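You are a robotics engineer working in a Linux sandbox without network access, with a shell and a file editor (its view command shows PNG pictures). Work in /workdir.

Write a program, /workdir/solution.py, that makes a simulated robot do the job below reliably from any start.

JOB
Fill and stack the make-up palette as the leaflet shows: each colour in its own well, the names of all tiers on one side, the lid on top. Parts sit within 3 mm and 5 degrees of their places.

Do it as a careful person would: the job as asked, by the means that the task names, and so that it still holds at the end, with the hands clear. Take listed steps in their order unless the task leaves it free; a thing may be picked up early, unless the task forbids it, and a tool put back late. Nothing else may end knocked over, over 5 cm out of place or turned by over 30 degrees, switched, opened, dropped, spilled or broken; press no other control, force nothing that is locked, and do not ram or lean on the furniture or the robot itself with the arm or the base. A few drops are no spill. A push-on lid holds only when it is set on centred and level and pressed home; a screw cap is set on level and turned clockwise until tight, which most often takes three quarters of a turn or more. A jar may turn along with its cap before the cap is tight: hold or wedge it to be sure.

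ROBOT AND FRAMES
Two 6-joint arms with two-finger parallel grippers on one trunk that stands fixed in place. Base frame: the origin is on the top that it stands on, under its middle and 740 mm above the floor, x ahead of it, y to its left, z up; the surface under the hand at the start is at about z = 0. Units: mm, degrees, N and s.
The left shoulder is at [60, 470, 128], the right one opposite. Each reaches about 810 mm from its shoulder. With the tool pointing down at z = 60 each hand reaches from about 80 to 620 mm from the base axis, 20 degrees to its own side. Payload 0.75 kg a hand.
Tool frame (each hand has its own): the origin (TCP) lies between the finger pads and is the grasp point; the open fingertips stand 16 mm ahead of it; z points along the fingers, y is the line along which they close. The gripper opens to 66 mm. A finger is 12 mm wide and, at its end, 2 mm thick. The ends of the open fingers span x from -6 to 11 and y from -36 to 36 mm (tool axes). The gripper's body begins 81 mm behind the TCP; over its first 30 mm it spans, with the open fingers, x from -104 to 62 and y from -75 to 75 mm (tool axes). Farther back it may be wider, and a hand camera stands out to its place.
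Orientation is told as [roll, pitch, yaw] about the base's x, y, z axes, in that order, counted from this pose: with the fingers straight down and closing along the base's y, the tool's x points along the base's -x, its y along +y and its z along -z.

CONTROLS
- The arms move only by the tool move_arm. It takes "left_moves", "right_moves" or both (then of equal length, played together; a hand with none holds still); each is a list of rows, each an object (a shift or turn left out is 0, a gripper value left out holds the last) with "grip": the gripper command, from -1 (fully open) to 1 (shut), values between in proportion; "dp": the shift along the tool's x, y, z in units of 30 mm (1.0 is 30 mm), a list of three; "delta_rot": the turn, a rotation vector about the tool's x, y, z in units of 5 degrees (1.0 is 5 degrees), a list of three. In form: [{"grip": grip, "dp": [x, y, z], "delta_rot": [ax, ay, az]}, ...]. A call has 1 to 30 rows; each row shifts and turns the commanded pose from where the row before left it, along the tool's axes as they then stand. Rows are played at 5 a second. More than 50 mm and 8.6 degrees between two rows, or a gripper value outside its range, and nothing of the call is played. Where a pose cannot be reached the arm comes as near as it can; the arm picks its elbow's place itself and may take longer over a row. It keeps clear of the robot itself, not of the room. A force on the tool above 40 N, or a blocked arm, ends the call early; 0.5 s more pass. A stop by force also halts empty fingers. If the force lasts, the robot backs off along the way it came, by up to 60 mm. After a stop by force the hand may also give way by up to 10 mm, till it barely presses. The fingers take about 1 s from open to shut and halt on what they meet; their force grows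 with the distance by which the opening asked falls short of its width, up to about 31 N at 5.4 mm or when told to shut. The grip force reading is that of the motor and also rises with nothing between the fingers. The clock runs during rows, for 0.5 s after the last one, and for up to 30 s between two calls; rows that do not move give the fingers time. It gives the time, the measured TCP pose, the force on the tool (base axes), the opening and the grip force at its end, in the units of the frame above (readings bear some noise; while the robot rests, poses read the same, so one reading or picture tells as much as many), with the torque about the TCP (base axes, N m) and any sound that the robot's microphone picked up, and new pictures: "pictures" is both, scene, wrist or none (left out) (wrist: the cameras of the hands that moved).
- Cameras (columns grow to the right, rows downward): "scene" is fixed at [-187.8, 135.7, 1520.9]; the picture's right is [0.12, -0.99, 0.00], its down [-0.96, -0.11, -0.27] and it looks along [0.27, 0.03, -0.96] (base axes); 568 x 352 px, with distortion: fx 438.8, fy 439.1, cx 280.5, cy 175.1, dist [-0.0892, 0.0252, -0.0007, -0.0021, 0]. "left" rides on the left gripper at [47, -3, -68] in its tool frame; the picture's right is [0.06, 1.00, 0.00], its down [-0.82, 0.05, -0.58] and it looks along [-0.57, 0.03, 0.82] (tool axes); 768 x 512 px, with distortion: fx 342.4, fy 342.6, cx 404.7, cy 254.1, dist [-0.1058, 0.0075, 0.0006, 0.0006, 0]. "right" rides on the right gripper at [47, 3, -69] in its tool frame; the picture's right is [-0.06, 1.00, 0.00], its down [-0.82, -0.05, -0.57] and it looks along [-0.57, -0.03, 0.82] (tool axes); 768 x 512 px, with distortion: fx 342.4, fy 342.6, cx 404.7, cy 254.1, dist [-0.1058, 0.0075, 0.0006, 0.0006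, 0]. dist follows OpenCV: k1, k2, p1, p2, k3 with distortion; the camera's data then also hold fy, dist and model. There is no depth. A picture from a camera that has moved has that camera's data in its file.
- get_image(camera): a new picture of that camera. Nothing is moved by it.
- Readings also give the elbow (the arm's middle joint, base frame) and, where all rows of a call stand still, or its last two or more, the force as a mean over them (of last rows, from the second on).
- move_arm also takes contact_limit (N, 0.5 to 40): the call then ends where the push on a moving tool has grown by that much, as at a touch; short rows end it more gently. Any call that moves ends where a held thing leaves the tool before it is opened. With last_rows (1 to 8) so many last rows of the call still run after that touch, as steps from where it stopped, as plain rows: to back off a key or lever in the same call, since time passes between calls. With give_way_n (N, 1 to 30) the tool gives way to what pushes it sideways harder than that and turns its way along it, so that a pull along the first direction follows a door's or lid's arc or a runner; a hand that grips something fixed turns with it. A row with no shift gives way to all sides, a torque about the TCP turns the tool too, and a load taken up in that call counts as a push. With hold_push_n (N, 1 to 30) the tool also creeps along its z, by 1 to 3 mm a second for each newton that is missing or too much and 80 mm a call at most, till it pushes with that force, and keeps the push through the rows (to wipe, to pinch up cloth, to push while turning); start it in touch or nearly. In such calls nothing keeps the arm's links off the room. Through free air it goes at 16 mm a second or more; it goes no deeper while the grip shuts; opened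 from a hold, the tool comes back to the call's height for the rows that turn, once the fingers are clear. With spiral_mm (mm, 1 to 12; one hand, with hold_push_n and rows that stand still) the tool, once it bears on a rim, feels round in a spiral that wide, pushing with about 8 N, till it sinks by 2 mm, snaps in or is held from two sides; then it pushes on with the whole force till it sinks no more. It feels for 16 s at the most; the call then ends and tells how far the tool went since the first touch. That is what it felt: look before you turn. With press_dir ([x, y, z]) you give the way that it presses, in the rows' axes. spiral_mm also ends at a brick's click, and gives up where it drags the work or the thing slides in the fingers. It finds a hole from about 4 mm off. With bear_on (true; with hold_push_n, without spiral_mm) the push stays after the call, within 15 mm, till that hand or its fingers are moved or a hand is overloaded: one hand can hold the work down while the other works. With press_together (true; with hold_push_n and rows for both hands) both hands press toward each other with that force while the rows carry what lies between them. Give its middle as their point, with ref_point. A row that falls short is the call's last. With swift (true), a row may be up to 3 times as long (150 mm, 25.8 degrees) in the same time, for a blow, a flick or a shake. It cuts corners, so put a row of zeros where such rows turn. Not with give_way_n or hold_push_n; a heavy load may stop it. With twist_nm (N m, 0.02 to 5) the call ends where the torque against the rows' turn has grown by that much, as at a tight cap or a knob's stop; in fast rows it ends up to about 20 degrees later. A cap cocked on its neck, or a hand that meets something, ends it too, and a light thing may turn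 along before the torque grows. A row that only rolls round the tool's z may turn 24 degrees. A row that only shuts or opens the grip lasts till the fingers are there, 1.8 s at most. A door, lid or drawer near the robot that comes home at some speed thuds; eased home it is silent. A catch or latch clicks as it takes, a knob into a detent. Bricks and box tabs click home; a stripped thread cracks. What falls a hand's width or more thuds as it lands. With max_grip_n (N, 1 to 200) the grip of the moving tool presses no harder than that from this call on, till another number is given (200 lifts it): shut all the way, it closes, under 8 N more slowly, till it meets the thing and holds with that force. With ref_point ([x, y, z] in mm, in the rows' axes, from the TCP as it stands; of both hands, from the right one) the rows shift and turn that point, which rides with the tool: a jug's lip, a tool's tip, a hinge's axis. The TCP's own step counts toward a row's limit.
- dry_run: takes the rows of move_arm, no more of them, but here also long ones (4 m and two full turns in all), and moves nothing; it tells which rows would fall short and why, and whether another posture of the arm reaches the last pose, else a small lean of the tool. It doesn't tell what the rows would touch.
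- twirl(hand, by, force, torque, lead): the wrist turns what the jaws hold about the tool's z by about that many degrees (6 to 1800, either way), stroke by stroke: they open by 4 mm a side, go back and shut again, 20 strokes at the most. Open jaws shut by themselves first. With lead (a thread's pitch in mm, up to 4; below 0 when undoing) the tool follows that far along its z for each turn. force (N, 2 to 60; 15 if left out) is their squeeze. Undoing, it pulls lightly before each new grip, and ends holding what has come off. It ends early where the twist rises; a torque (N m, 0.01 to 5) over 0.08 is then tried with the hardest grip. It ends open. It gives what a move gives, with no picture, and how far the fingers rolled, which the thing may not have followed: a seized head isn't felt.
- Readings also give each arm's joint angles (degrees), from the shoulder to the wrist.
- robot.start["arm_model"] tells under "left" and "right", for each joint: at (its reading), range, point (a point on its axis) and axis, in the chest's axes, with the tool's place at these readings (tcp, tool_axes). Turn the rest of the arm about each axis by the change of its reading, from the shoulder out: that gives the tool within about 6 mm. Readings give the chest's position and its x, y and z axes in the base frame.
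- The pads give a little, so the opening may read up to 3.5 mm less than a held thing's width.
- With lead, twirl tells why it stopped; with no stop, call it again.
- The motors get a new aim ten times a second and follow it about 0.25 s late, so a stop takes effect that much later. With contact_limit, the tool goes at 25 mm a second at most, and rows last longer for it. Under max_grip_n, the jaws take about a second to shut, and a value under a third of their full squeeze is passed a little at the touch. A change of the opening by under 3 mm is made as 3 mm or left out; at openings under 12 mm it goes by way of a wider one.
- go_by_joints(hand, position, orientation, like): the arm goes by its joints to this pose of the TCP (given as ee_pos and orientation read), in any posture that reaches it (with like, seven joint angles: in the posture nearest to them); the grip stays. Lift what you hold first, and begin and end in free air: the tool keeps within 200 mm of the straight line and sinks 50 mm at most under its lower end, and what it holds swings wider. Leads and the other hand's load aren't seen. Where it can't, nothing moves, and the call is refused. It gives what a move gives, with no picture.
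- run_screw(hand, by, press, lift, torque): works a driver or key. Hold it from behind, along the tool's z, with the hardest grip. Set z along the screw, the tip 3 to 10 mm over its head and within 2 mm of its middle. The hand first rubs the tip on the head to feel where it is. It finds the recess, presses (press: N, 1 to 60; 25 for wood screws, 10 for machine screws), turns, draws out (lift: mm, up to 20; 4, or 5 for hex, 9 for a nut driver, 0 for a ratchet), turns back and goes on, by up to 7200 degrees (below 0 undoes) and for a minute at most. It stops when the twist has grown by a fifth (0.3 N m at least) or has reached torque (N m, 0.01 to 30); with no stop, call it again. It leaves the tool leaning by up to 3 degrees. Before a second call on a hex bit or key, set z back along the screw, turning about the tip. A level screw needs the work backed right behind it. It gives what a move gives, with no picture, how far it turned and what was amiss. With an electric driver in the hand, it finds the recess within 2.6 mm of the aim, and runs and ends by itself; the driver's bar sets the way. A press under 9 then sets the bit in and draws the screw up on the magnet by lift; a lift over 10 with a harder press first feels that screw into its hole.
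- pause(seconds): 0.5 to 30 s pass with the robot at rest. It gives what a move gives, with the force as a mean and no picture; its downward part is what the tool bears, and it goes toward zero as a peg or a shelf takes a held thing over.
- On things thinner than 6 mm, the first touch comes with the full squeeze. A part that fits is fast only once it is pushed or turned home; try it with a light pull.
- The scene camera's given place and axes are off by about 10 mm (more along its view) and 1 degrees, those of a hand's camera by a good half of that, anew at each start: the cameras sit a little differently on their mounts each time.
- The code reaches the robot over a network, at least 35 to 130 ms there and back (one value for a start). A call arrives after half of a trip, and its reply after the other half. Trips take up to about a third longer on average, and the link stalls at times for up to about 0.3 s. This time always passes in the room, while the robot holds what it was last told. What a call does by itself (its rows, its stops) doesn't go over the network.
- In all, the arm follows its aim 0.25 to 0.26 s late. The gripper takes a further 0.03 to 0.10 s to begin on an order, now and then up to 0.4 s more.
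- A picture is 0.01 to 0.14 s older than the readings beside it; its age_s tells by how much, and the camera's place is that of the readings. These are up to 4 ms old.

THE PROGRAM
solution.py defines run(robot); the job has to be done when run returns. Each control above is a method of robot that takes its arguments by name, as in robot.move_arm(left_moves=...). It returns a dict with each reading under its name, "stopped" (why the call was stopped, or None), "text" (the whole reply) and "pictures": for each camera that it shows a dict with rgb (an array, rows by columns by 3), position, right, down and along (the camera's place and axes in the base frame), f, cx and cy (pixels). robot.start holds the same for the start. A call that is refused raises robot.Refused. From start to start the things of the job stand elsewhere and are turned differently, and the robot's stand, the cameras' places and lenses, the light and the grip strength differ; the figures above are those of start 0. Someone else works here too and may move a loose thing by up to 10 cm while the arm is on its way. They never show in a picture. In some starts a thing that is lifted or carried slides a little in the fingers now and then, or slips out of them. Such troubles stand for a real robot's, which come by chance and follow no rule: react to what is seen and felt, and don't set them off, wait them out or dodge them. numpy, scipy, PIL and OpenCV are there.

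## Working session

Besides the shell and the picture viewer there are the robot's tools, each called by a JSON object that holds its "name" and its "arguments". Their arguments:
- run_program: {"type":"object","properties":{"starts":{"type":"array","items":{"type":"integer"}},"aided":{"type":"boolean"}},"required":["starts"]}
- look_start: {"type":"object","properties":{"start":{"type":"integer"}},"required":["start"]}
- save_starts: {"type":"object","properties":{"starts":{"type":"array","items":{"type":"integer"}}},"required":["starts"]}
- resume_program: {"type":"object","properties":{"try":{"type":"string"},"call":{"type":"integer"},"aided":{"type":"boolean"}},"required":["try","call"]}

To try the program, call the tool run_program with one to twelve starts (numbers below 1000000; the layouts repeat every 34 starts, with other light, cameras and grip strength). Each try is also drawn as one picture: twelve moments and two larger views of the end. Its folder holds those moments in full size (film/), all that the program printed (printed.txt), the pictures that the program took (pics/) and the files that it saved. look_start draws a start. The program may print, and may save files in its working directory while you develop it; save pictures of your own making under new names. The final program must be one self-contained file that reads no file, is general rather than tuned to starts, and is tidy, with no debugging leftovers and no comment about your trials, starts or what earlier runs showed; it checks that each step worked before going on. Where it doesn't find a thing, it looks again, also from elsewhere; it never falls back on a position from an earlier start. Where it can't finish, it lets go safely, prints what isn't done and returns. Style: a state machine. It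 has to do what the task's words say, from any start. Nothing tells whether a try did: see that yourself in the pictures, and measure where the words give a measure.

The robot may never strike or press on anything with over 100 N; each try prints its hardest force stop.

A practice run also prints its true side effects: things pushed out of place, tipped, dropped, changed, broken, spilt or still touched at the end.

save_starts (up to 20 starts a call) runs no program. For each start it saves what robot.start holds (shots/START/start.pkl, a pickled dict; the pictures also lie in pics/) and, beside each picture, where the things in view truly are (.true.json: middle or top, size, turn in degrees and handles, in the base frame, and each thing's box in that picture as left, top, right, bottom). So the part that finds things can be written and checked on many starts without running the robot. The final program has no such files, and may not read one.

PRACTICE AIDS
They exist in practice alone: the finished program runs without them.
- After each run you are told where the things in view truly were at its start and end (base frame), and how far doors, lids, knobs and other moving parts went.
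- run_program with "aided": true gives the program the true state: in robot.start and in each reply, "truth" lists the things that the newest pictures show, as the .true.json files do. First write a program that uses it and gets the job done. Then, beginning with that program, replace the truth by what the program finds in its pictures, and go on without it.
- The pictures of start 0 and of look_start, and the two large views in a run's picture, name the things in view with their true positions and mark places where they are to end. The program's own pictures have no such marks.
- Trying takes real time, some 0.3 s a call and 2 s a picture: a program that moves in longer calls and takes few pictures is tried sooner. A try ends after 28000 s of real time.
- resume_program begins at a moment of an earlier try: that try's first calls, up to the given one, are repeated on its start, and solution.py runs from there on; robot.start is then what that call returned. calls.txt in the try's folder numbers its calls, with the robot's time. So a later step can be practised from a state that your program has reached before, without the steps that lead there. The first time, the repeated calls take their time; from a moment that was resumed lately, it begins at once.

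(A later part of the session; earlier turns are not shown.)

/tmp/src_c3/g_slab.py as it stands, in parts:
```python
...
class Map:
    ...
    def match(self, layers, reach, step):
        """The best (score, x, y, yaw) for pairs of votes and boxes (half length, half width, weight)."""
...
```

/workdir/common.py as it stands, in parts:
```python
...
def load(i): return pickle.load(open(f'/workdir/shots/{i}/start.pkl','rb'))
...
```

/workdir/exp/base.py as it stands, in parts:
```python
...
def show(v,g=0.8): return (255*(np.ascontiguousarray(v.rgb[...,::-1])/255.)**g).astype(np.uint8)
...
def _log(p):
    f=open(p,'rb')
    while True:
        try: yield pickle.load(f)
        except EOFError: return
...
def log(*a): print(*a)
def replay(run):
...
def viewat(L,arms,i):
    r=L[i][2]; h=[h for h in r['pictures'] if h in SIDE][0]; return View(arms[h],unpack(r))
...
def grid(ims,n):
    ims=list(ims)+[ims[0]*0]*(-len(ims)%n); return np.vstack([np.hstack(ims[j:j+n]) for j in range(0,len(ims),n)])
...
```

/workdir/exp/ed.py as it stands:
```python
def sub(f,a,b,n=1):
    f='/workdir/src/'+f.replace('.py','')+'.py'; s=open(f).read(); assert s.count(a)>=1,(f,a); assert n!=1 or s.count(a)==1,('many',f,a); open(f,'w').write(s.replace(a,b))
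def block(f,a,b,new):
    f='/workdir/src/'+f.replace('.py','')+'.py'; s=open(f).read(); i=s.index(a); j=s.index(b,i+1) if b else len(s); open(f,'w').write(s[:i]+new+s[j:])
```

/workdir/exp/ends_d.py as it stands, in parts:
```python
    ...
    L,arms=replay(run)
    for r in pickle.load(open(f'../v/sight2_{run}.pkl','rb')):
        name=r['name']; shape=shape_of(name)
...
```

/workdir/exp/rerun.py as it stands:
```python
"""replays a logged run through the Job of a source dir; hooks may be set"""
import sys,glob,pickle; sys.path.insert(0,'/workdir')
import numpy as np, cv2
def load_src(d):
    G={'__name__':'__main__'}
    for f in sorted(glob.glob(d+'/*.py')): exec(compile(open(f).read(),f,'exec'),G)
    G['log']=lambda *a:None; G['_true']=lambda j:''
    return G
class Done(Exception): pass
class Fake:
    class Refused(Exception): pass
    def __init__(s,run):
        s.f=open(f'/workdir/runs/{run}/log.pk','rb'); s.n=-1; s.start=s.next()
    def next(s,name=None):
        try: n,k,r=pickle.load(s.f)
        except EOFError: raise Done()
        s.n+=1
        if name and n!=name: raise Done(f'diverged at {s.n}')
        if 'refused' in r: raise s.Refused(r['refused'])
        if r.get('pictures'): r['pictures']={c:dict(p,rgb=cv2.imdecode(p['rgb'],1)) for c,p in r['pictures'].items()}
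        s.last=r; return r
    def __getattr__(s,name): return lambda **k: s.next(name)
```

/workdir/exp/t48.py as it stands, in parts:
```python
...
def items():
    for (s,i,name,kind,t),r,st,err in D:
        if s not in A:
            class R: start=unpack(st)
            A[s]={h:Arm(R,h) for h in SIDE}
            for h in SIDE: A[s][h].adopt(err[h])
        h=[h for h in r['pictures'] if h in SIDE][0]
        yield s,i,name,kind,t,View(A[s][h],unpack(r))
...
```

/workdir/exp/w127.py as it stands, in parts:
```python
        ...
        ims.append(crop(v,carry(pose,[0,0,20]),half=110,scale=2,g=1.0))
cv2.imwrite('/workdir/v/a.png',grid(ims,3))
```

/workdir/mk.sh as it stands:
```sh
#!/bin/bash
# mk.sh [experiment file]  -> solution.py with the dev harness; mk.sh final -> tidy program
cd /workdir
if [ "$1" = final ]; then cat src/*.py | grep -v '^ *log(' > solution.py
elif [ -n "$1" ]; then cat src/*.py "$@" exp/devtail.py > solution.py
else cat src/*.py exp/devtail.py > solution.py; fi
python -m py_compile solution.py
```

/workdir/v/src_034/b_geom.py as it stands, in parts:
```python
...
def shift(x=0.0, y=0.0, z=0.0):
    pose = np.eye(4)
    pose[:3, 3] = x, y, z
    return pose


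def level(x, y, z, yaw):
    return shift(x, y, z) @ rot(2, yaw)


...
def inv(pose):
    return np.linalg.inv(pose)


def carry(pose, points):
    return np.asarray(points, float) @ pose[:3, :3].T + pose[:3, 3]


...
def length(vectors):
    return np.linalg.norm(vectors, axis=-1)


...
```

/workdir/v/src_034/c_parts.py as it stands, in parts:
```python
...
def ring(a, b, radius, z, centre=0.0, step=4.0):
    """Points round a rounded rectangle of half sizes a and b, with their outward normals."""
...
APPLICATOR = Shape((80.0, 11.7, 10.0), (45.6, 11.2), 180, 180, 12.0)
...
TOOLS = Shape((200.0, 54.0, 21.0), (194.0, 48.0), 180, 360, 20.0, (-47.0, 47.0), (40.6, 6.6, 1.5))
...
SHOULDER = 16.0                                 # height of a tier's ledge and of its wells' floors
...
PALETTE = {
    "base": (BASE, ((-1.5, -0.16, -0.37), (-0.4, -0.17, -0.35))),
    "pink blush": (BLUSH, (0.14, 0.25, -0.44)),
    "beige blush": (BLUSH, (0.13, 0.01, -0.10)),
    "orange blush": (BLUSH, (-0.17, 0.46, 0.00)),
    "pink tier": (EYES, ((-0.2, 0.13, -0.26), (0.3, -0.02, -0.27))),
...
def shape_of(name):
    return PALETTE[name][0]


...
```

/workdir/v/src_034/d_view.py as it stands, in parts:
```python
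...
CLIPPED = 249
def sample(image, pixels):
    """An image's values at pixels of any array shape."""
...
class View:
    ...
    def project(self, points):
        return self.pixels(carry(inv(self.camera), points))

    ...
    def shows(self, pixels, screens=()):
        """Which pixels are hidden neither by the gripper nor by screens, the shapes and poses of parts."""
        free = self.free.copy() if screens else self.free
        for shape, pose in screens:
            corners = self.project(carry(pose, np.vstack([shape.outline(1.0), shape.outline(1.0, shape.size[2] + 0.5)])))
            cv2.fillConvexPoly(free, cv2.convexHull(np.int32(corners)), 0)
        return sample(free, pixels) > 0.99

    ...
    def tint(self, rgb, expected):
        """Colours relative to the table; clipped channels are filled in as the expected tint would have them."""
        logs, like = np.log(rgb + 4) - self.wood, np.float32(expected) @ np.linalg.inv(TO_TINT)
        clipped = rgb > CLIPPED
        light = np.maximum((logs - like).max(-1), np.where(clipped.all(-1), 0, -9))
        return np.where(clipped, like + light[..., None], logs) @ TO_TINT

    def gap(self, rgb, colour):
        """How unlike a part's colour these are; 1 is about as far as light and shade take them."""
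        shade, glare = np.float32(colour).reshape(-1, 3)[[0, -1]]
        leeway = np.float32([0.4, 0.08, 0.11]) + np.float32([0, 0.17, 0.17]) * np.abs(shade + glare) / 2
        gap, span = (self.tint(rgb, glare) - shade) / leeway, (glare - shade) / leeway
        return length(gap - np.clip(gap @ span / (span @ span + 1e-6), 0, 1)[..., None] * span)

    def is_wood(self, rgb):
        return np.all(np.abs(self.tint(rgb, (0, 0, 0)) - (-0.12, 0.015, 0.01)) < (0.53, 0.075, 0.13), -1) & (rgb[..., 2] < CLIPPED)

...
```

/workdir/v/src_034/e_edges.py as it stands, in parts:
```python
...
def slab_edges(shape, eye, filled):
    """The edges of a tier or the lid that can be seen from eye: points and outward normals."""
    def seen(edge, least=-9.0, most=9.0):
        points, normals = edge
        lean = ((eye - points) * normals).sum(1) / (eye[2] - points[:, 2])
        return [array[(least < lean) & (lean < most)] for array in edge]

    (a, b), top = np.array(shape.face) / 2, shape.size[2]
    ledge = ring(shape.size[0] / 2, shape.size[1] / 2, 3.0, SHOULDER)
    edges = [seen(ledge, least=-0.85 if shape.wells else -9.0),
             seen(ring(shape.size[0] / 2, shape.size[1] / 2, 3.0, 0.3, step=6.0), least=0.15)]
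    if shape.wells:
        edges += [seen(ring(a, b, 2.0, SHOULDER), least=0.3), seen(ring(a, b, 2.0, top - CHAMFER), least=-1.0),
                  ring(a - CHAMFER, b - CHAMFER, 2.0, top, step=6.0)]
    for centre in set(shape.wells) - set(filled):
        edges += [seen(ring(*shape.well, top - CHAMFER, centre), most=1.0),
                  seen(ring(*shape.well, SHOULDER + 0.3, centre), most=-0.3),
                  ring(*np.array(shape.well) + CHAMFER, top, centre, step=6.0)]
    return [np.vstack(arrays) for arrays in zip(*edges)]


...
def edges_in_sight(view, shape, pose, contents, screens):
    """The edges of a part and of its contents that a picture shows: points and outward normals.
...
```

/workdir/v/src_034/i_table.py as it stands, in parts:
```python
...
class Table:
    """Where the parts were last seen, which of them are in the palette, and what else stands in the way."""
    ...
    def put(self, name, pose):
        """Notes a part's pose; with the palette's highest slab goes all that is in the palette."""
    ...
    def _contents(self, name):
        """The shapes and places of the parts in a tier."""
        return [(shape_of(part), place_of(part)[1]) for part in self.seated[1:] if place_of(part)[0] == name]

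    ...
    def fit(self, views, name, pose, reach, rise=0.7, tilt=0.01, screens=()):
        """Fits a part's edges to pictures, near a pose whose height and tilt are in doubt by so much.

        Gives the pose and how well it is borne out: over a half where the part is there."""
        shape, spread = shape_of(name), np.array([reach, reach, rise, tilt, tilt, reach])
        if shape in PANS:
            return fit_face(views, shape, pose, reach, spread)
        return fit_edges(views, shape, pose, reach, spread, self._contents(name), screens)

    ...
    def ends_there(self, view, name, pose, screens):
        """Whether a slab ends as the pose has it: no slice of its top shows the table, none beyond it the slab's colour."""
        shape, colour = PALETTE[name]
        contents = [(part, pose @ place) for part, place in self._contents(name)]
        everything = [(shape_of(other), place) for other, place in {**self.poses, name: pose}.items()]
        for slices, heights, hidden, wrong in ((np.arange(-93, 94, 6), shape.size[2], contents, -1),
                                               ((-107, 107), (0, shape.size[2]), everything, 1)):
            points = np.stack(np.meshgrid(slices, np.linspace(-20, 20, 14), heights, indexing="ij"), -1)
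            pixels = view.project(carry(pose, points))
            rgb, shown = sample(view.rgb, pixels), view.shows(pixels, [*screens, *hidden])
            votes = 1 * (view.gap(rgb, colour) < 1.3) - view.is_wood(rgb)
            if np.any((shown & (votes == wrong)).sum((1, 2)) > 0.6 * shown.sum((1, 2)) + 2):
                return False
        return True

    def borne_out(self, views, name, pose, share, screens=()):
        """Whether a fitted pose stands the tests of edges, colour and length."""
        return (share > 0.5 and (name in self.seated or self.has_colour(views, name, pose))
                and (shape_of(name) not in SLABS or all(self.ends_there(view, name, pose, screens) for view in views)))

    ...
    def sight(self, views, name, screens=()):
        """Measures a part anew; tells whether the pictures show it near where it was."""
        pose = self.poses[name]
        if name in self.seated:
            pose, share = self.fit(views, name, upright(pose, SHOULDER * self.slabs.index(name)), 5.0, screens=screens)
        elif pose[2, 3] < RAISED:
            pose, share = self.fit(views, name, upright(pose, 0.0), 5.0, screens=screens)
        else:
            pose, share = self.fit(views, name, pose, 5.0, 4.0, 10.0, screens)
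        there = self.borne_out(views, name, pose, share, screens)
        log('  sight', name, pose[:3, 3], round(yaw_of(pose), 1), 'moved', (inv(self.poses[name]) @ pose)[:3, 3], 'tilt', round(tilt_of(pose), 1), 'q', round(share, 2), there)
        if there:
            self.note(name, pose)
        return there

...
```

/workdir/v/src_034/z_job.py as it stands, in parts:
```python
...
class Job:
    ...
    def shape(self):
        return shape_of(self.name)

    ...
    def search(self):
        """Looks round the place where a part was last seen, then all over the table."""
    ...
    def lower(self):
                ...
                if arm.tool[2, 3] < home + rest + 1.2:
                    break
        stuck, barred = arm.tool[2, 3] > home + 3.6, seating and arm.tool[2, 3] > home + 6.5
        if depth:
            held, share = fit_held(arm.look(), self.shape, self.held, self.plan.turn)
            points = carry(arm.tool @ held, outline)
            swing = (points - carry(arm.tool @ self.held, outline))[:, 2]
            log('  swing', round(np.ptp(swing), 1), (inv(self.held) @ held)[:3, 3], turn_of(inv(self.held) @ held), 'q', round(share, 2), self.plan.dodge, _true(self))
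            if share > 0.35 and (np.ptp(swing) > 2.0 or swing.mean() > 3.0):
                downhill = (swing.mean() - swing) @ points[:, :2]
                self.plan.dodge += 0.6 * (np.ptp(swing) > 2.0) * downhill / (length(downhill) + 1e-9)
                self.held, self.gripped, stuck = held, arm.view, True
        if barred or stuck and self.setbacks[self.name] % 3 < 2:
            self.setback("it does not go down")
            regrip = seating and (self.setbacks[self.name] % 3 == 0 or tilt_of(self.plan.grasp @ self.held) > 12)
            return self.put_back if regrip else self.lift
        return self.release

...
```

```bash
cd /workdir && sed -n '/PREPARE first applicator/,/MAKE_ROOM lid/p' runs/034_start127/out.txt | grep -v "stands\|CHOOSE\|INSPECT\|  at [0-9g]\|PREPARE\|APPROACH\|LIFT\|RELEASE" | cut -c1-165; grep -h "applicator\|  check" runs/0{28,3[0-4]}*/out.txt | grep -A1 "CHECK.*applic" | grep -c . 
```

```text
  plan right turn 0 0 lean (0, 0) cost 0.0 spot False
  sight first applicator [ 378.   -111.08   -0.02] 104.0 moved [-0.07  0.05  0.71] tilt 0.0 q 0.61 True
GRASP first applicator [call 339]
  sight first applicator [ 377.69 -110.75   -0.31] 104.2 moved [ 0.39  0.22 -0.29] tilt 0.0 q 0.61 True
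  gripped 10.1 [ 1.06 -0.02  0.96] [ 0.03 -0.49 -0.05] q 0.58 tips 4.3
ALIGN first applicator [call 343]
  sight white tier [228.9  -32.05  47.92] 28.1 moved [-0.32  0.16  0.37] tilt 0.0 q 0.68 True
LOWER first applicator [call 344]
  down [0.26 1.21 0.85] tips 4.3 F [0.3, -1.1, 5.4]
  swing 2.4 [ 0.79  0.08 -1.9 ] [-0.02 -1.74 -0.11] q 0.8 (0.0, 0.0) TRUE [0.1 1.2 1. ] yaw -0 tilt 0
first applicator: it does not go down
ALIGN first applicator [call 349]
  sight white tier [228.8  -31.57  48.16] 28.2 moved [0.14 0.47 0.25] tilt 0.0 q 0.63 False
  sight white tier [225.56 -32.7   48.06] 28.4 moved [-3.25  1.    0.14] tilt 0.0 q 0.5 True
LOWER first applicator [call 351]
  down [ 0.54 -0.35  0.83] tips 6.1 F [1.4, 0.1, 5.5]
  swing 0.0 [ 0.   -0.03  0.  ] [ 0.    0.   -0.02] q 0.77 [-0.53 -0.28] TRUE [-4.9  0.4  1. ] yaw -0 tilt 3
CHECK first applicator [call 357]
  sight white tier [228.6  -31.67  48.27] 28.0 moved [ 3.16 -0.54  0.21] tilt 0.0 q 0.64 True
  check [-2.85 -1.81 -0.52] tilt 1.0 high 0.2 q 0.74 TRUE [-4.9  0.4  0. ] yaw -0 tilt 4
  sight white tier [225.63 -33.1   48.77] 28.1 moved [-3.29  0.13  0.5 ] tilt 0.0 q 0.52 True
  check [-0.62  0.37 -0.46] tilt 1.1 high 0.3 q 0.67 TRUE [-4.9  0.4  0. ] yaw -0 tilt 4
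  sight white tier [228.42 -31.16  47.5 ] 28.2 moved [ 3.36  0.4  -1.27] tilt 0.0 q 0.68 True
  check [-2.98 -2.98 -0.23] tilt 0.9 high 0.4 q 0.76 TRUE [-4.9  0.4  0. ] yaw -0 tilt 4
first applicator: it does not sit in its place
  plan right turn 180 0 lean (0, 0) cost 0.0 spot False
  sight first applicator [184.21 -56.84  67.85] 28.0 moved [-0.53 -1.15  2.09] tilt 6.3 q 0.63 True
GRASP first applicator [call 366]
  sight first applicator [184.26 -57.02  68.53] 27.9 moved [-0.05 -0.26  0.66] tilt 8.6 q 0.66 True
  gripped 10.1 [ 0.13 -1.47  0.5 ] [-11.41   1.07   0.01] q 0.58 tips 3.7
ALIGN first applicator [call 370]
  sight white tier [227.69 -32.19  48.43] 27.9 moved [-1.13 -0.57  0.93] tilt 0.0 q 0.48 False
  sight white tier [227.89 -32.24  48.35] 28.1 moved [-0.98 -0.7   0.84] tilt 0.0 q 0.52 True
LOWER first applicator [call 372]
  down [ 0.18 -0.25  2.02] tips 3.7 F [-0.8, -4.2, 3.7]
  swing 5.1 [2.29 0.03 3.13] [-0.   -3.66  0.03] q 0.68 (0.0, 0.0) TRUE [-0.4  0.3  0. ] yaw -0 tilt 12
CHECK first applicator [call 378]
  sight white tier [228.15 -32.57  48.51] 28.7 moved [ 0.07 -0.42  0.16] tilt 0.0 q 0.67 True
  check [-0.29  0.66 -0.18] tilt 1.3 high 0.3 q 0.75 TRUE [-0.4  0.3  0. ] yaw -0 tilt 0
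  plan right turn 0 0 lean (0, 0) cost 0.0 spot False
  sight second applicator [ 481.67 -448.75   -0.13] 120.4 moved [-0.48  0.08  0.31] tilt 0.0 q 0.58 True
GRASP second applicator [call 381]
  sight second applicator [ 481.71 -448.87   -0.22] 120.3 moved [-0.12  0.02 -0.1 ] tilt 0.0 q 0.63 True
  gripped 10.1 [0.42 0.04 0.14] [ 0.45 -0.22 -0.21] q 0.64 tips 5.1
ALIGN second applicator [call 385]
  sight white tier [228.62 -33.14  48.09] 29.0 moved [ 0.15 -0.72 -0.42] tilt 0.0 q 0.46 False
  sight white tier [228.02 -33.15  47.85] 28.7 moved [-0.39 -0.44 -0.66] tilt 0.0 q 0.59 True
LOWER second applicator [call 387]
  down [-0.29 -0.25  0.1 ] tips 5.1 F [2.8, 2.2, 7.1]
  swing 3.0 [ 1.    0.03 -2.27] [-0.   -2.17 -0.03] q 0.8 (0.0, 0.0) TRUE [-0.5  0.2  0. ] yaw -0 tilt 0
second applicator: it does not go down
ALIGN second applicator [call 392]
  sight white tier [227.02 -32.98  47.42] 29.0 moved [-0.8   0.62 -0.43] tilt 0.0 q 0.56 True
LOWER second applicator [call 393]
  down [-0.2   0.44  1.25] tips 7.2 F [0.4, 1.7, 3.5]
  down [0.41 1.03 0.48] tips 7.2 F [0.7, 2.1, 4.4]
  swing 0.0 [ 0.    0.06 -0.  ] [-0.02  0.   -0.14] q 0.77 [-0.53 -0.29] TRUE [-2.2  0.3  0. ] yaw 0 tilt 3
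CHECK second applicator [call 400]
  sight white tier [227.99 -32.15  48.15] 28.8 moved [1.25 0.26 0.73] tilt 0.0 q 0.7 True
  check [-1.53 -0.4  -0.22] tilt 0.3 high -0.1 q 0.75 TRUE [-2.2  0.3  0. ] yaw 0 tilt 4
MAKE_ROOM lid [call 402]
200
```

```bash
cd /workdir && cat > exp/appl.py <<'E'
import sys,glob,re,numpy as np,collections
vec=lambda s:np.array(s.split(),float)
S=collections.defaultdict(list);C=[]
for d in sorted(sum((glob.glob(f'/workdir/runs/{p}*') for p in sys.argv[1:]),[])):
    for l in open(d+'/out.txt'):
        m=re.match(r'([A-Z_]+) (.*) \[call (\d+)\]',l)
        if m: st=m; continue
        if l.startswith('  down'): dz=vec(re.search(r'\[(.*?)\]',l)[1])[2]
        t=re.search(r'TRUE \[(.*?)\] yaw (\S+) tilt (\S+)',l)
        if l.startswith('  swing') and t and abs(vec(t[1])).max()<15:
            k='appl' if 'applic' in st[2] else 'blush' if 'blush' in st[2] else 'round'
            S[k].append((float(l.split()[1]),vec(re.search(r'\[(.*?)\]',l)[1])[2],dz,*vec(t[1]),float(t[3]),d[-12:],st[3]))
        if l.startswith('  check') and 'applic' in st[2] and t and abs(vec(t[1])).max()<15:
            C.append((*vec(re.search(r'\[(.*?)\]',l)[1]),float(re.search(r'tilt (\S+)',l)[1]),*vec(t[1]),float(t[3])))
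for k,R in S.items():
    print(k,len(R),'alarms',sum(r[0]>2 for r in R))
    for r in R:
        if k=='appl' and (r[0]>2 or r[6]>0): print('   swing %.1f slide %.1f dz %.1f true %.1f %.1f %.1f tilt %.0f'%r[:7],*r[7:])
    if k!='appl': print('   alarm: true tilt,z',[(int(r[6]),int(r[5])) for r in R if r[0]>2]); print('   quiet but tilted',[(int(r[6]),int(r[5])) for r in R if r[0]<=2 and r[6]>3])
C=np.array(C); print(len(C),'tilted at check',(C[:,-1]>0).sum()); print(np.percentile(np.hypot(C[C[:,-1]==0,0],C[C[:,-1]==0,1]),[50,90,100]))
E
python3 exp/appl.py 028 029 03; python3 - <<'E'
import sys; sys.path.insert(0,'/workdir/exp')
from base import *
from base import _log
for i,(n,k,r) in enumerate(_log('/workdir/runs/034_start127/log.pk')):
    if i>399 and r.get('truth'): print(i,[(t['centre'],t['tilt']) for t in r['truth'] if 'applic' in t['name']])
E
```

```text
400 [([184.0, -56.0, 69.0], 0), ([265.0, -12.0, 72.0], 4)]
401 [([184.0, -56.0, 69.0], 0), ([265.0, -12.0, 72.0], 4)]
402 [([184.0, -56.0, 69.0], 0), ([265.0, -12.0, 72.0], 4)]
403 [([184.0, -56.0, 69.0], 0), ([265.0, -12.0, 72.0], 4)]
404 [([184.0, -56.0, 69.0], 0), ([265.0, -12.0, 72.0], 4)]
405 [([184.0, -56.0, 69.0], 0), ([265.0, -12.0, 72.0], 4)]
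406 [([184.0, -56.0, 69.0], 0), ([265.0, -12.0, 72.0], 4)]
407 [([184.0, -56.0, 69.0], 0), ([265.0, -12.0, 72.0], 4)]
408 [([184.0, -56.0, 69.0], 0), ([265.0, -12.0, 72.0], 4)]
409 [([184.0, -56.0, 69.0], 0), ([265.0, -12.0, 72.0], 4)]
410 [([184.0, -56.0, 69.0], 0), ([265.0, -12.0, 72.0], 4)]
411 [([184.0, -56.0, 69.0], 0), ([265.0, -12.0, 72.0], 4)]
412 [([183.0, -56.0, 69.0], 0), ([267.0, -10.0, 69.0], 0)]
413 [([183.0, -56.0, 69.0], 0), ([267.0, -10.0, 69.0], 0)]
414 [([183.0, -56.0, 69.0], 0), ([267.0, -10.0, 69.0], 0)]
415 [([183.0, -56.0, 69.0], 0), ([267.0, -10.0, 69.0], 0)]
416 [([183.0, -56.0, 69.0], 0), ([267.0, -10.0, 69.0], 0)]Traceback (most recent call last):
  File "/workdir/exp/appl.py", line 5, in <module>
    for l in open(d+'/out.txt'):
             ~~~~^^^^^^^^^^^^^^
FileNotFoundError: [Errno 2] No such file or directory: '/workdir/runs/029_start1/out.txt'
```

```bash
cd /workdir && python3 exp/appl.py 028 03 2>&1 | cut -c1-400
```

```text
blush 116 alarms 8
   alarm: true tilt,z [(4, 0), (4, 0), (4, 0), (19, 0), (19, 0), (19, 0), (5, 0), (6, 0)]
   quiet but tilted [(4, 9)]
round 384 alarms 38
   alarm: true tilt,z [(8, 0), (8, -1), (10, -1), (8, -1), (5, 0), (7, -1), (8, -1), (7, -1), (6, -1), (6, -1), (7, -1), (8, -1), (8, 0), (7, -1), (8, -1), (9, 0), (7, 0), (8, 0), (9, 0), (8, -1), (0, 0), (10, -1), (7, 0), (7, -1), (7, 0), (8, -1), (8, -1), (7, -1), (9, 0), (8, -1), (10, -1), (7, 0), (8, -1), (7, 0), (8, 0), (6, 0), (6, -1), (8, 0)]
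   quiet but tilted [(5, 0), (4, 2), (5, 1), (5, 1), (4, 0), (4, 2), (4, 0), (4, 0), (4, 0)]
appl 20 alarms 4
   swing 0.0 slide 0.0 dz -0.5 true -0.0 -0.2 0.0 tilt 1 /031_start14 372
   swing 3.2 slide 1.2 dz 2.0 true 0.8 -0.0 2.0 tilt 2 032_start118 361
   swing 1.3 slide 1.2 dz 0.1 true -0.9 0.1 0.0 tilt 1 033_start127 437
   swing 0.0 slide 0.0 dz 3.0 true -0.1 -1.1 3.0 tilt 1 034_start105 350
   swing 2.4 slide -1.9 dz 0.8 true 0.1 1.2 1.0 tilt 0 034_start127 344
   swing 0.0 slide 0.0 dz 0.8 true -4.9 0.4 1.0 tilt 3 034_start127 351
   swing 5.1 slide 3.1 dz 2.0 true -0.4 0.3 0.0 tilt 12 034_start127 372
   swing 3.0 slide -2.3 dz 0.1 true -0.5 0.2 0.0 tilt 0 034_start127 387
   swing 0.0 slide -0.0 dz 0.5 true -2.2 0.3 0.0 tilt 3 034_start127 393
19 tilted at check 4
[0.72090221 1.10080617 1.2185237 ]
```

```bash
cd /workdir && rm -f v/a.png && cat > exp/w127b.py <<'E'
from base import *
import base
base.log=lambda *a:None
ims=[]
L,arms=replay('034_start127')
pose=level(228.7,-31.7,48.1,28.2)
for i,p in ((350,pose),(351,pose),(351,level(225.56,-32.7,48.06,28.4)),(386,level(228.0,-32.2,48.1,28.8))):
    v=viewat(L,arms,i); im=show(v,1.6)
    pts,_=edges_in_sight(v,TOOLS,p,[],())
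    for q in v.project(carry(p,pts)): cv2.circle(im,tuple(np.int32(np.round(q))),1,(0,0,255),-1)
    for slices,h,w in ((np.arange(-93,94,6),21,-1),((-107,107),(0,21),1)):
        P=np.stack(np.meshgrid(slices,np.linspace(-20,20,14),h,indexing='ij'),-1); px=v.project(carry(p,P)); rgb=sample(v.rgb,px)
        votes=1*(v.gap(rgb,PALETTE['white tier'][1])<1.3)-v.is_wood(rgb)
        for q in px[(votes==w)&v.shows(px)]: cv2.circle(im,tuple(np.int32(np.round(q))),2,(255,0,0),-1)
    ims.append(im)
cv2.imwrite('/workdir/v/a.png',grid(ims,2))
E
cd exp && timeout 500 python3 w127b.py
```

```text
(no output)
```

View /workdir/v/a.png

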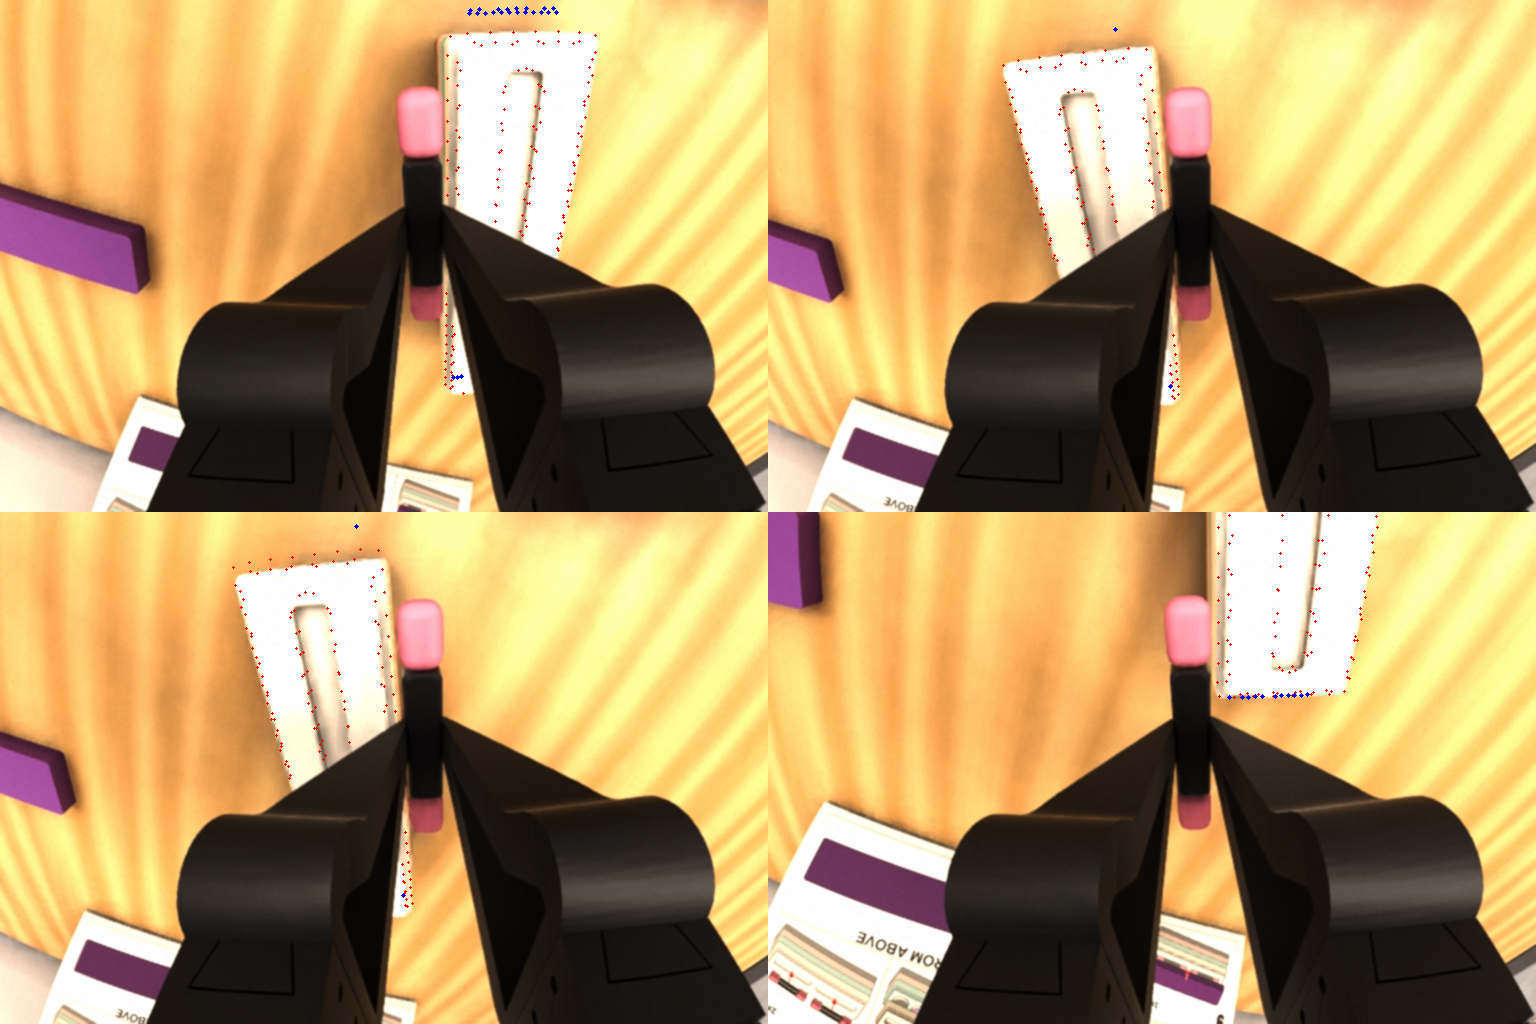

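```bash
cd /workdir && cat > exp/jumps.py <<'E'
import sys,glob,re,numpy as np,collections
Q=collections.defaultdict(list)
for d in sorted(sum((glob.glob(f'/workdir/runs/{p}*') for p in sys.argv[1:]),[])):
    for l in open(d+'/out.txt'):
        m=re.match(r'([A-Z_]+) (.*) \[call (\d+)\]',l)
        if m: st=m
        m=re.match(r'  sight (.*?) \[.*moved \[(.*?)\].* q (\S+) True',l)
        if m and st[1] in('ALIGN','CHECK'):
            v=np.array(m[2].split(),float); Q[m[1]].append(v)
            if abs(v[:2]).max()>2.6: print(d[-12:],st[1],st[3],m[1],v,m[3])
for k in sorted(Q): print(k,len(Q[k]),np.percentile(np.abs(Q[k]),[50,90,99],axis=0).T.round(1).tolist())
E
python3 exp/jumps.py 028 03 | tail -45; cd exp;  export OMP_NUM_THREADS=1 OPENBLAS_NUM_THREADS=1; (timeout 560 python3 hooksight2.py ../v/src_034 034_start127 > ../v/s1.txt 2>&1 &); timeout 560 python3 hooksight2.py ../v/src_034 034_start124 ; sleep 30; cat ../v/s1.txt
```

```text
032_start102 ALIGN 63 base [-4.35 -4.58  0.71] 0.58
033_start102 CHECK 362 white tier [-0.11  3.21 -0.19] 0.7
033_start122 CHECK 119 base [1.23 2.76 0.1 ] 0.55
034_start107 CHECK 375 white tier [ 0.24  2.73 -0.01] 0.73
034_start127 ALIGN 349 white tier [-3.25  1.    0.14] 0.5
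034_start127 CHECK 357 white tier [ 3.16 -0.54  0.21] 0.64
034_start127 CHECK 357 white tier [-3.29  0.13  0.5 ] 0.52
034_start127 CHECK 357 white tier [ 3.36  0.4  -1.27] 0.68
base 270 [[0.2, 0.5, 1.0], [0.3, 0.8, 1.6], [0.2, 0.5, 0.7]]
pink tier 403 [[0.2, 0.6, 0.9], [0.2, 0.7, 1.3], [0.2, 0.4, 0.7]]
teal tier 408 [[0.2, 0.6, 1.5], [0.2, 1.5, 2.1], [0.2, 0.5, 0.7]]
white tier 184 [[0.2, 0.7, 3.3], [0.3, 1.1, 2.6], [0.2, 0.6, 1.1]]
034_start124 452 64
034_start127 416 64
```

```bash
cd /workdir && python3 - <<'E'
import sys; sys.path.insert(0,'exp')
from ed import *
sub('e_edges','''    ledge = ring(shape.size[0] / 2, shape.size[1] / 2, 3.0, SHOULDER)
''','''    ledge = ring(shape.size[0] / 2, shape.size[1] / 2, 3.0, SHOULDER, step=2.0 if shape is TOOLS else 4.0)
''')
sub('i_table','''            votes = 1 * (view.gap(rgb, colour) < 1.3) - view.is_wood(rgb)
''','''            yellowed = (rgb[..., 1] > CLIPPED) & (rgb[..., 2] <= CLIPPED)
            votes = 1 * ((view.gap(rgb, colour) < 1.3) & ~yellowed) - view.is_wood(rgb)
''')
E
cat > exp/white_c.py <<'E'
from base import *
import base
rng=np.random.default_rng(0); res=[]; Q=[]
def lg(*a): Q.append(a[-2])
base.log=lg; log=lg
for run in sys.argv[1:]:
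    L,arms=replay(run); row=[]
    for r in pickle.load(open(f'../v/sight2_{run}.pkl','rb')):
        name=r['name']
        if name!='white tier': continue
        views=[viewat(L,arms,n) for n in r['n']]
        screens=[(shape_of(n),p) for n,p in r['screens']]
        for d in (0,94*rng.choice([-1,1]),rng.uniform(9,30)*rng.choice([-1,1])):
            if d and not r['ok']: continue
            tb=Table.__new__(Table); tb.seated=r['seated']; tb.poses=dict(r['poses']); tb.put(name,r['before']@shift(d))
            ok=tb.sight(views,name,screens); res.append((d!=0,ok))
            if not d:
                ch=(inv(r['after'])@tb.poses[name])[:2,3]; row.append(Q[-1])
                if not (ok and r['ok']) or abs(ch).max()>0.8: print(run,r['n'],r['state'],'was',r['ok'],'now',ok,Q[-1],ch)
    print(run,'q',min(row),np.median(row))
print([np.mean([r[1] for r in res if r[0]==b]).round(3) for b in (False,True)])
E
cd exp;  export OMP_NUM_THREADS=1 OPENBLAS_NUM_THREADS=1
(timeout 560 python3 white_c.py 034_start127 030_start12 030_start27 030_start28 031_start29 031_start30 031_start32 > ../v/s1.txt 2>&1 &) ; timeout 560 python3 white_c.py 034_start124 032_start104 032_start106 032_start117 032_start118 032_start120 > ../v/s2.txt 2>&1; sleep 25; cat ../v/s1.txt ../v/s2.txt | cut -c1-200 | head -50
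```

```text
034_start127 [350] sight_palette was False now False 0.67 [0. 0.]
034_start127 [351] sight_palette was True now True 0.58 [3.41 0.04]
034_start127 [359] sight_palette was True now True 0.75 [ 3.33 -0.1 ]
034_start127 [371] sight_palette was False now True 0.51 [-0.18 -0.64]
034_start127 [372] sight_palette was True now True 0.6 [ 1.07 -0.08]
034_start127 [386] sight_palette was False now True 0.63 [-0.   -0.66]
034_start127 [387] sight_palette was True now False 0.58 [0.39 0.44]
034_start127 [393] sight_palette was True now False 0.59 [ 0.79 -0.63]
034_start127 q 0.51 0.67
030_start12 q 0.58 0.68
030_start27 q 0.64 0.715
030_start28 q 0.52 0.735
031_start29 [420] align was True now False 0.66 [-0.22  0.14]
031_start29 q 0.56 0.71
031_start30 q 0.67 0.72
031_start32 q 0.62 0.69
[np.float64(0.944), np.float64(0.043)]
034_start124 q 0.54 0.71
032_start104 [322] read_name was False now False 0.27 [-0.  0.]
032_start104 [370] align was False now False 0.5 [ 0. -0.]
032_start104 q 0.27 0.69
032_start106 q 0.61 0.7
032_start117 q 0.61 0.71
032_start118 q 0.59 0.695
032_start120 q 0.58 0.7
[np.float64(0.966), np.float64(0.071)]
```

```bash
cd /workdir/exp && cat > white_d.py <<'E'
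from base import *
import base
base.log=lambda *a:None; log=base.log
def ends(self, view, name, pose, screens):
    shape, colour = PALETTE[name]
    contents = [(part, pose @ place) for part, place in self._contents(name)]
    everything = [(shape_of(other), place) for other, place in {**self.poses, name: pose}.items()]
    for slices, heights, hidden, wrong in ((np.arange(-93, 94, 6), shape.size[2], contents, -1),((-107, 107), (0, shape.size[2]), everything, 1)):
        points = np.stack(np.meshgrid(slices, np.linspace(-20, 20, 14), heights, indexing="ij"), -1)
        pixels = view.project(carry(pose, points))
        rgb, shown = sample(view.rgb, pixels), view.shows(pixels, [*screens, *hidden])
        yellowed = (rgb[..., 1] > CLIPPED) & (rgb[..., 2] <= CLIPPED)
        votes = 1 * ((view.gap(rgb, colour) < 1.3) & ~yellowed) - view.is_wood(rgb)
        bad=(shown & (votes == wrong))
        for k in np.nonzero(bad.sum((1,2)) > 0.6 * shown.sum((1, 2)) + 2)[0]: print('  slice',slices[k],bad[k].sum(),shown[k].sum(),np.median(rgb[k][bad[k]],0),np.exp(view.wood),np.median(pixels[k][bad[k]],0), view.tint(np.median(rgb[k][bad[k]],0),(0,0,0)))
    return True
Table.ends_there=ends
for run,ns in (('034_start127',(350,387,393)),('031_start29',(420,))):
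    L,arms=replay(run)
    for r in pickle.load(open(f'../v/sight2_{run}.pkl','rb')):
        if r['n'][0] in ns:
            print(run,r['n']); tb=Table.__new__(Table); tb.seated=r['seated']; tb.poses=dict(r['poses']); tb.put(r['name'],r['before'])
            tb.sight([viewat(L,arms,n) for n in r['n']],r['name'],[(shape_of(n),p) for n,p in r['screens']])
E
timeout 300 python3 white_d.py
```

```text
034_start127 [350]
  slice -107 20 28 [254.69 222.64 166.26] [296.28 233.12 158.39] [508.73  12.29] [ 0.04  0.1  -0.1 ]
034_start127 [387]
  slice 3 9 9 [254.69 254.44 232.59] [296.41 234.04 161.45] [283.1  260.93] [0.38 0.   0.  ]
034_start127 [393]
  slice -27 8 8 [254.83 254.71 237.2 ] [302.68 240.19 165.07] [330.12 204.61] [0.38 0.   0.  ]
031_start29 [420]
  slice 107 6 6 [172.98 158.52 141.14] [202.82 164.03 117.23] [463.03 446.95] [ 0.02 -0.13 -0.22]
```

```bash
cd /workdir && python3 - <<'E'
import sys; sys.path.insert(0,'exp')
from ed import *
block('i_table','        for slices, heights, hidden, wrong in','    def borne_out','''        for slices, heights, hidden, beyond in ((np.arange(-93, 94, 6), shape.size[2], contents, False),
                                                ((-107, 107), (0, shape.size[2]), everything, True)):
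            points = np.stack(np.meshgrid(slices, np.linspace(-20, 20, 14), heights, indexing="ij"), -1)
            pixels = view.project(carry(pose, points))
            rgb, shown = sample(view.rgb, pixels), view.shows(pixels, [*screens, *hidden])
            own, wood = view.gap(rgb, colour) < 1.3, view.is_wood(rgb)
            washed_out = (rgb[..., 0] > CLIPPED) & (rgb[..., 2] <= CLIPPED)
            amiss = own & ~wood & ~washed_out if beyond else wood & ~own
            if np.any((shown & amiss).sum((1, 2)) > 0.6 * shown.sum((1, 2)) + 2.5):
                return False
        return True

''')
sub('i_table','''        shape, spread = shape_of(name), np.array([reach, reach, rise, tilt, tilt, reach])
''','''        shape, spread = shape_of(name), np.array([reach, reach, rise, *np.broadcast_to(tilt, 2), reach])
''')
sub('i_table','''self.fit(views, name, pose, 5.0, 4.0, 10.0, screens)''','''self.fit(views, name, pose, 5.0, 4.0, (1.0 if shape_of(name) is APPLICATOR else 10.0, 10.0), screens)''')
sub('z_job','''            if share > 0.35 and (np.ptp(swing) > 2.0 or swing.mean() > 3.0):
                downhill = (swing.mean() - swing) @ points[:, :2]
                self.plan.dodge += 0.6 * (np.ptp(swing) > 2.0) * downhill / (length(downhill) + 1e-9)
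''','''            caught = np.ptp(swing) > max(2.0, 0.05 * self.shape.size[0])
            if share > 0.35 and (caught or swing.mean() > 3.0):
                downhill = (swing.mean() - swing) @ points[:, :2]
                self.plan.dodge += 0.6 * downhill / length(downhill) if caught else 0.0
''')
E
grep -n "dodge" src/*.py | cut -c1-170
cd exp;  export OMP_NUM_THREADS=1 OPENBLAS_NUM_THREADS=1
(timeout 560 python3 white_c.py 034_start127 030_start12 030_start27 030_start28 031_start29 031_start30 031_start32 > ../v/s1.txt 2>&1 &) ; timeout 560 python3 white_c.py 034_start124 032_start104 032_start106 032_start117 032_start118 032_start120 > ../v/s2.txt 2>&1; sleep 25; cat ../v/s1.txt ../v/s2.txt | grep "now False\|^\[" | cut -c1-200 | head -50
```

```text
src/j_plan.py:53:    dodge: tuple = (0.0, 0.0)                   # a shift of the aim, away from a rim that has caught the part
src/z_job.py:71:        return shift(*self.plan.dodge, height) @ self.goal @ inv(self.held)
src/z_job.py:354:            miss = length((carry(arm.tool @ self.held, outline) - carry(self.goal, outline))[:, :2] - self.plan.dodge).max()
src/z_job.py:372:            log('  swing', round(np.ptp(swing), 1), (inv(self.held) @ held)[:3, 3], turn_of(inv(self.held) @ held), 'q', round(share, 2), self.plan.dodge
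src/z_job.py:376:                self.plan.dodge += 0.6 * downhill / length(downhill) if caught else 0.0
[np.float64(1.0), np.float64(0.043)]
032_start104 [322] read_name was False now False 0.27 [-0.  0.]
032_start104 [370] align was False now False 0.5 [ 0. -0.]
[np.float64(0.966), np.float64(0.071)]
```

```bash
cd /workdir && python3 - <<'E'
import sys; sys.path.insert(0,'exp')
from ed import *
sub('z_job','''            if share > 0.35 and (caught or swing.mean() > 3.0):
                downhill = (swing.mean() - swing) @ points[:, :2]
                self.plan.dodge += 0.6 * downhill / length(downhill) if caught else 0.0
''','''            if share > 0.35 and caught:
                downhill = (swing.mean() - swing) @ points[:, :2]
                self.plan.dodge += 0.6 * downhill / length(downhill)
            if share > 0.35 and (caught or swing.mean() > 3.0):
''')
E
sed -n '/PREPARE white tier/,/CHECK white/p' runs/034_start108/out.txt | grep "gripped\|found\|STOPPED\|plan\|held \[" | cut -c1-150; cat exp/drops.py | head -30; timeout 500 python3 exp/drops.py 033 034 2>&1 | cut -c1-200 | tail -20
```

```text
  plan right turn 180 0 lean (0, 0) cost 0.0 spot False
  gripped 53.6 [-0.69 -0.04  0.22] [-0.35 -0.   -0.03] q 0.69 tips 4.9
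  STOPPED 322 stopped in row 8 (right hand): the held thing left the tool; the commanded pose is now the measured one
  found white tier [ 203.45 -316.04   -0.72] 93.5
  plan right turn 0 0 lean (-10, 0) cost 1.8 spot False
  gripped 53.6 [0.14 0.05 0.62] [0.45 0.12 0.11] q 0.68 tips 3.9
  STOPPED 344 stopped in row 8 (right hand): the held thing left the tool; the commanded pose is now the measured one
  found white tier [ 198.79 -315.07   -1.05] 90.0
  plan right turn 180 0 lean (28, 0) cost 9.3 spot False
  gripped 53.6 [ 0.22 -0.    0.06] [-0.09  0.09 -0.03] q 0.74 tips 4.2
  STOPPED 368 stopped in row 5 (right hand): the held thing left the tool; the commanded pose is now the measured one
  found white tier [ 197.6  -316.19   -0.47] 89.6
  plan right turn 180 0 lean (0, 0) cost 10.0 spot False
  gripped 53.6 [ 0.01 -0.02  0.23] [-0.25  0.05  0.06] q 0.69 tips 4.9
from base import *
from base import _log
for d in sorted(glob.glob('../runs/02[3-9]_*/out.txt')+glob.glob('../runs/03*/out.txt')):
    txt=open(d).read()
    if 'left the tool' not in txt: continue
    run=d.split('/')[2]; L=list(_log(f'../runs/{run}/log.pk'))
    for m in re.finditer(r'STOPPED (\d+) .*?\((\w+) hand\): the held thing left.*\n(.*?):',txt):
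        i=int(m[1]); r=L[i][2]; h=m[2]; n=m[3]
        after=[truthat(L,k).get(n) for k in range(i,min(i+12,len(L)))]; after=[t for t in after if t]
        print(run,i,n,np.array(r[h+'_ee_pos']).round(), after and (after[-1]['centre'],after[-1]['tilt']))
```

```bash
cd /workdir && ./mk.sh && cp -r src v/src_035
```

```text
(no output)
```

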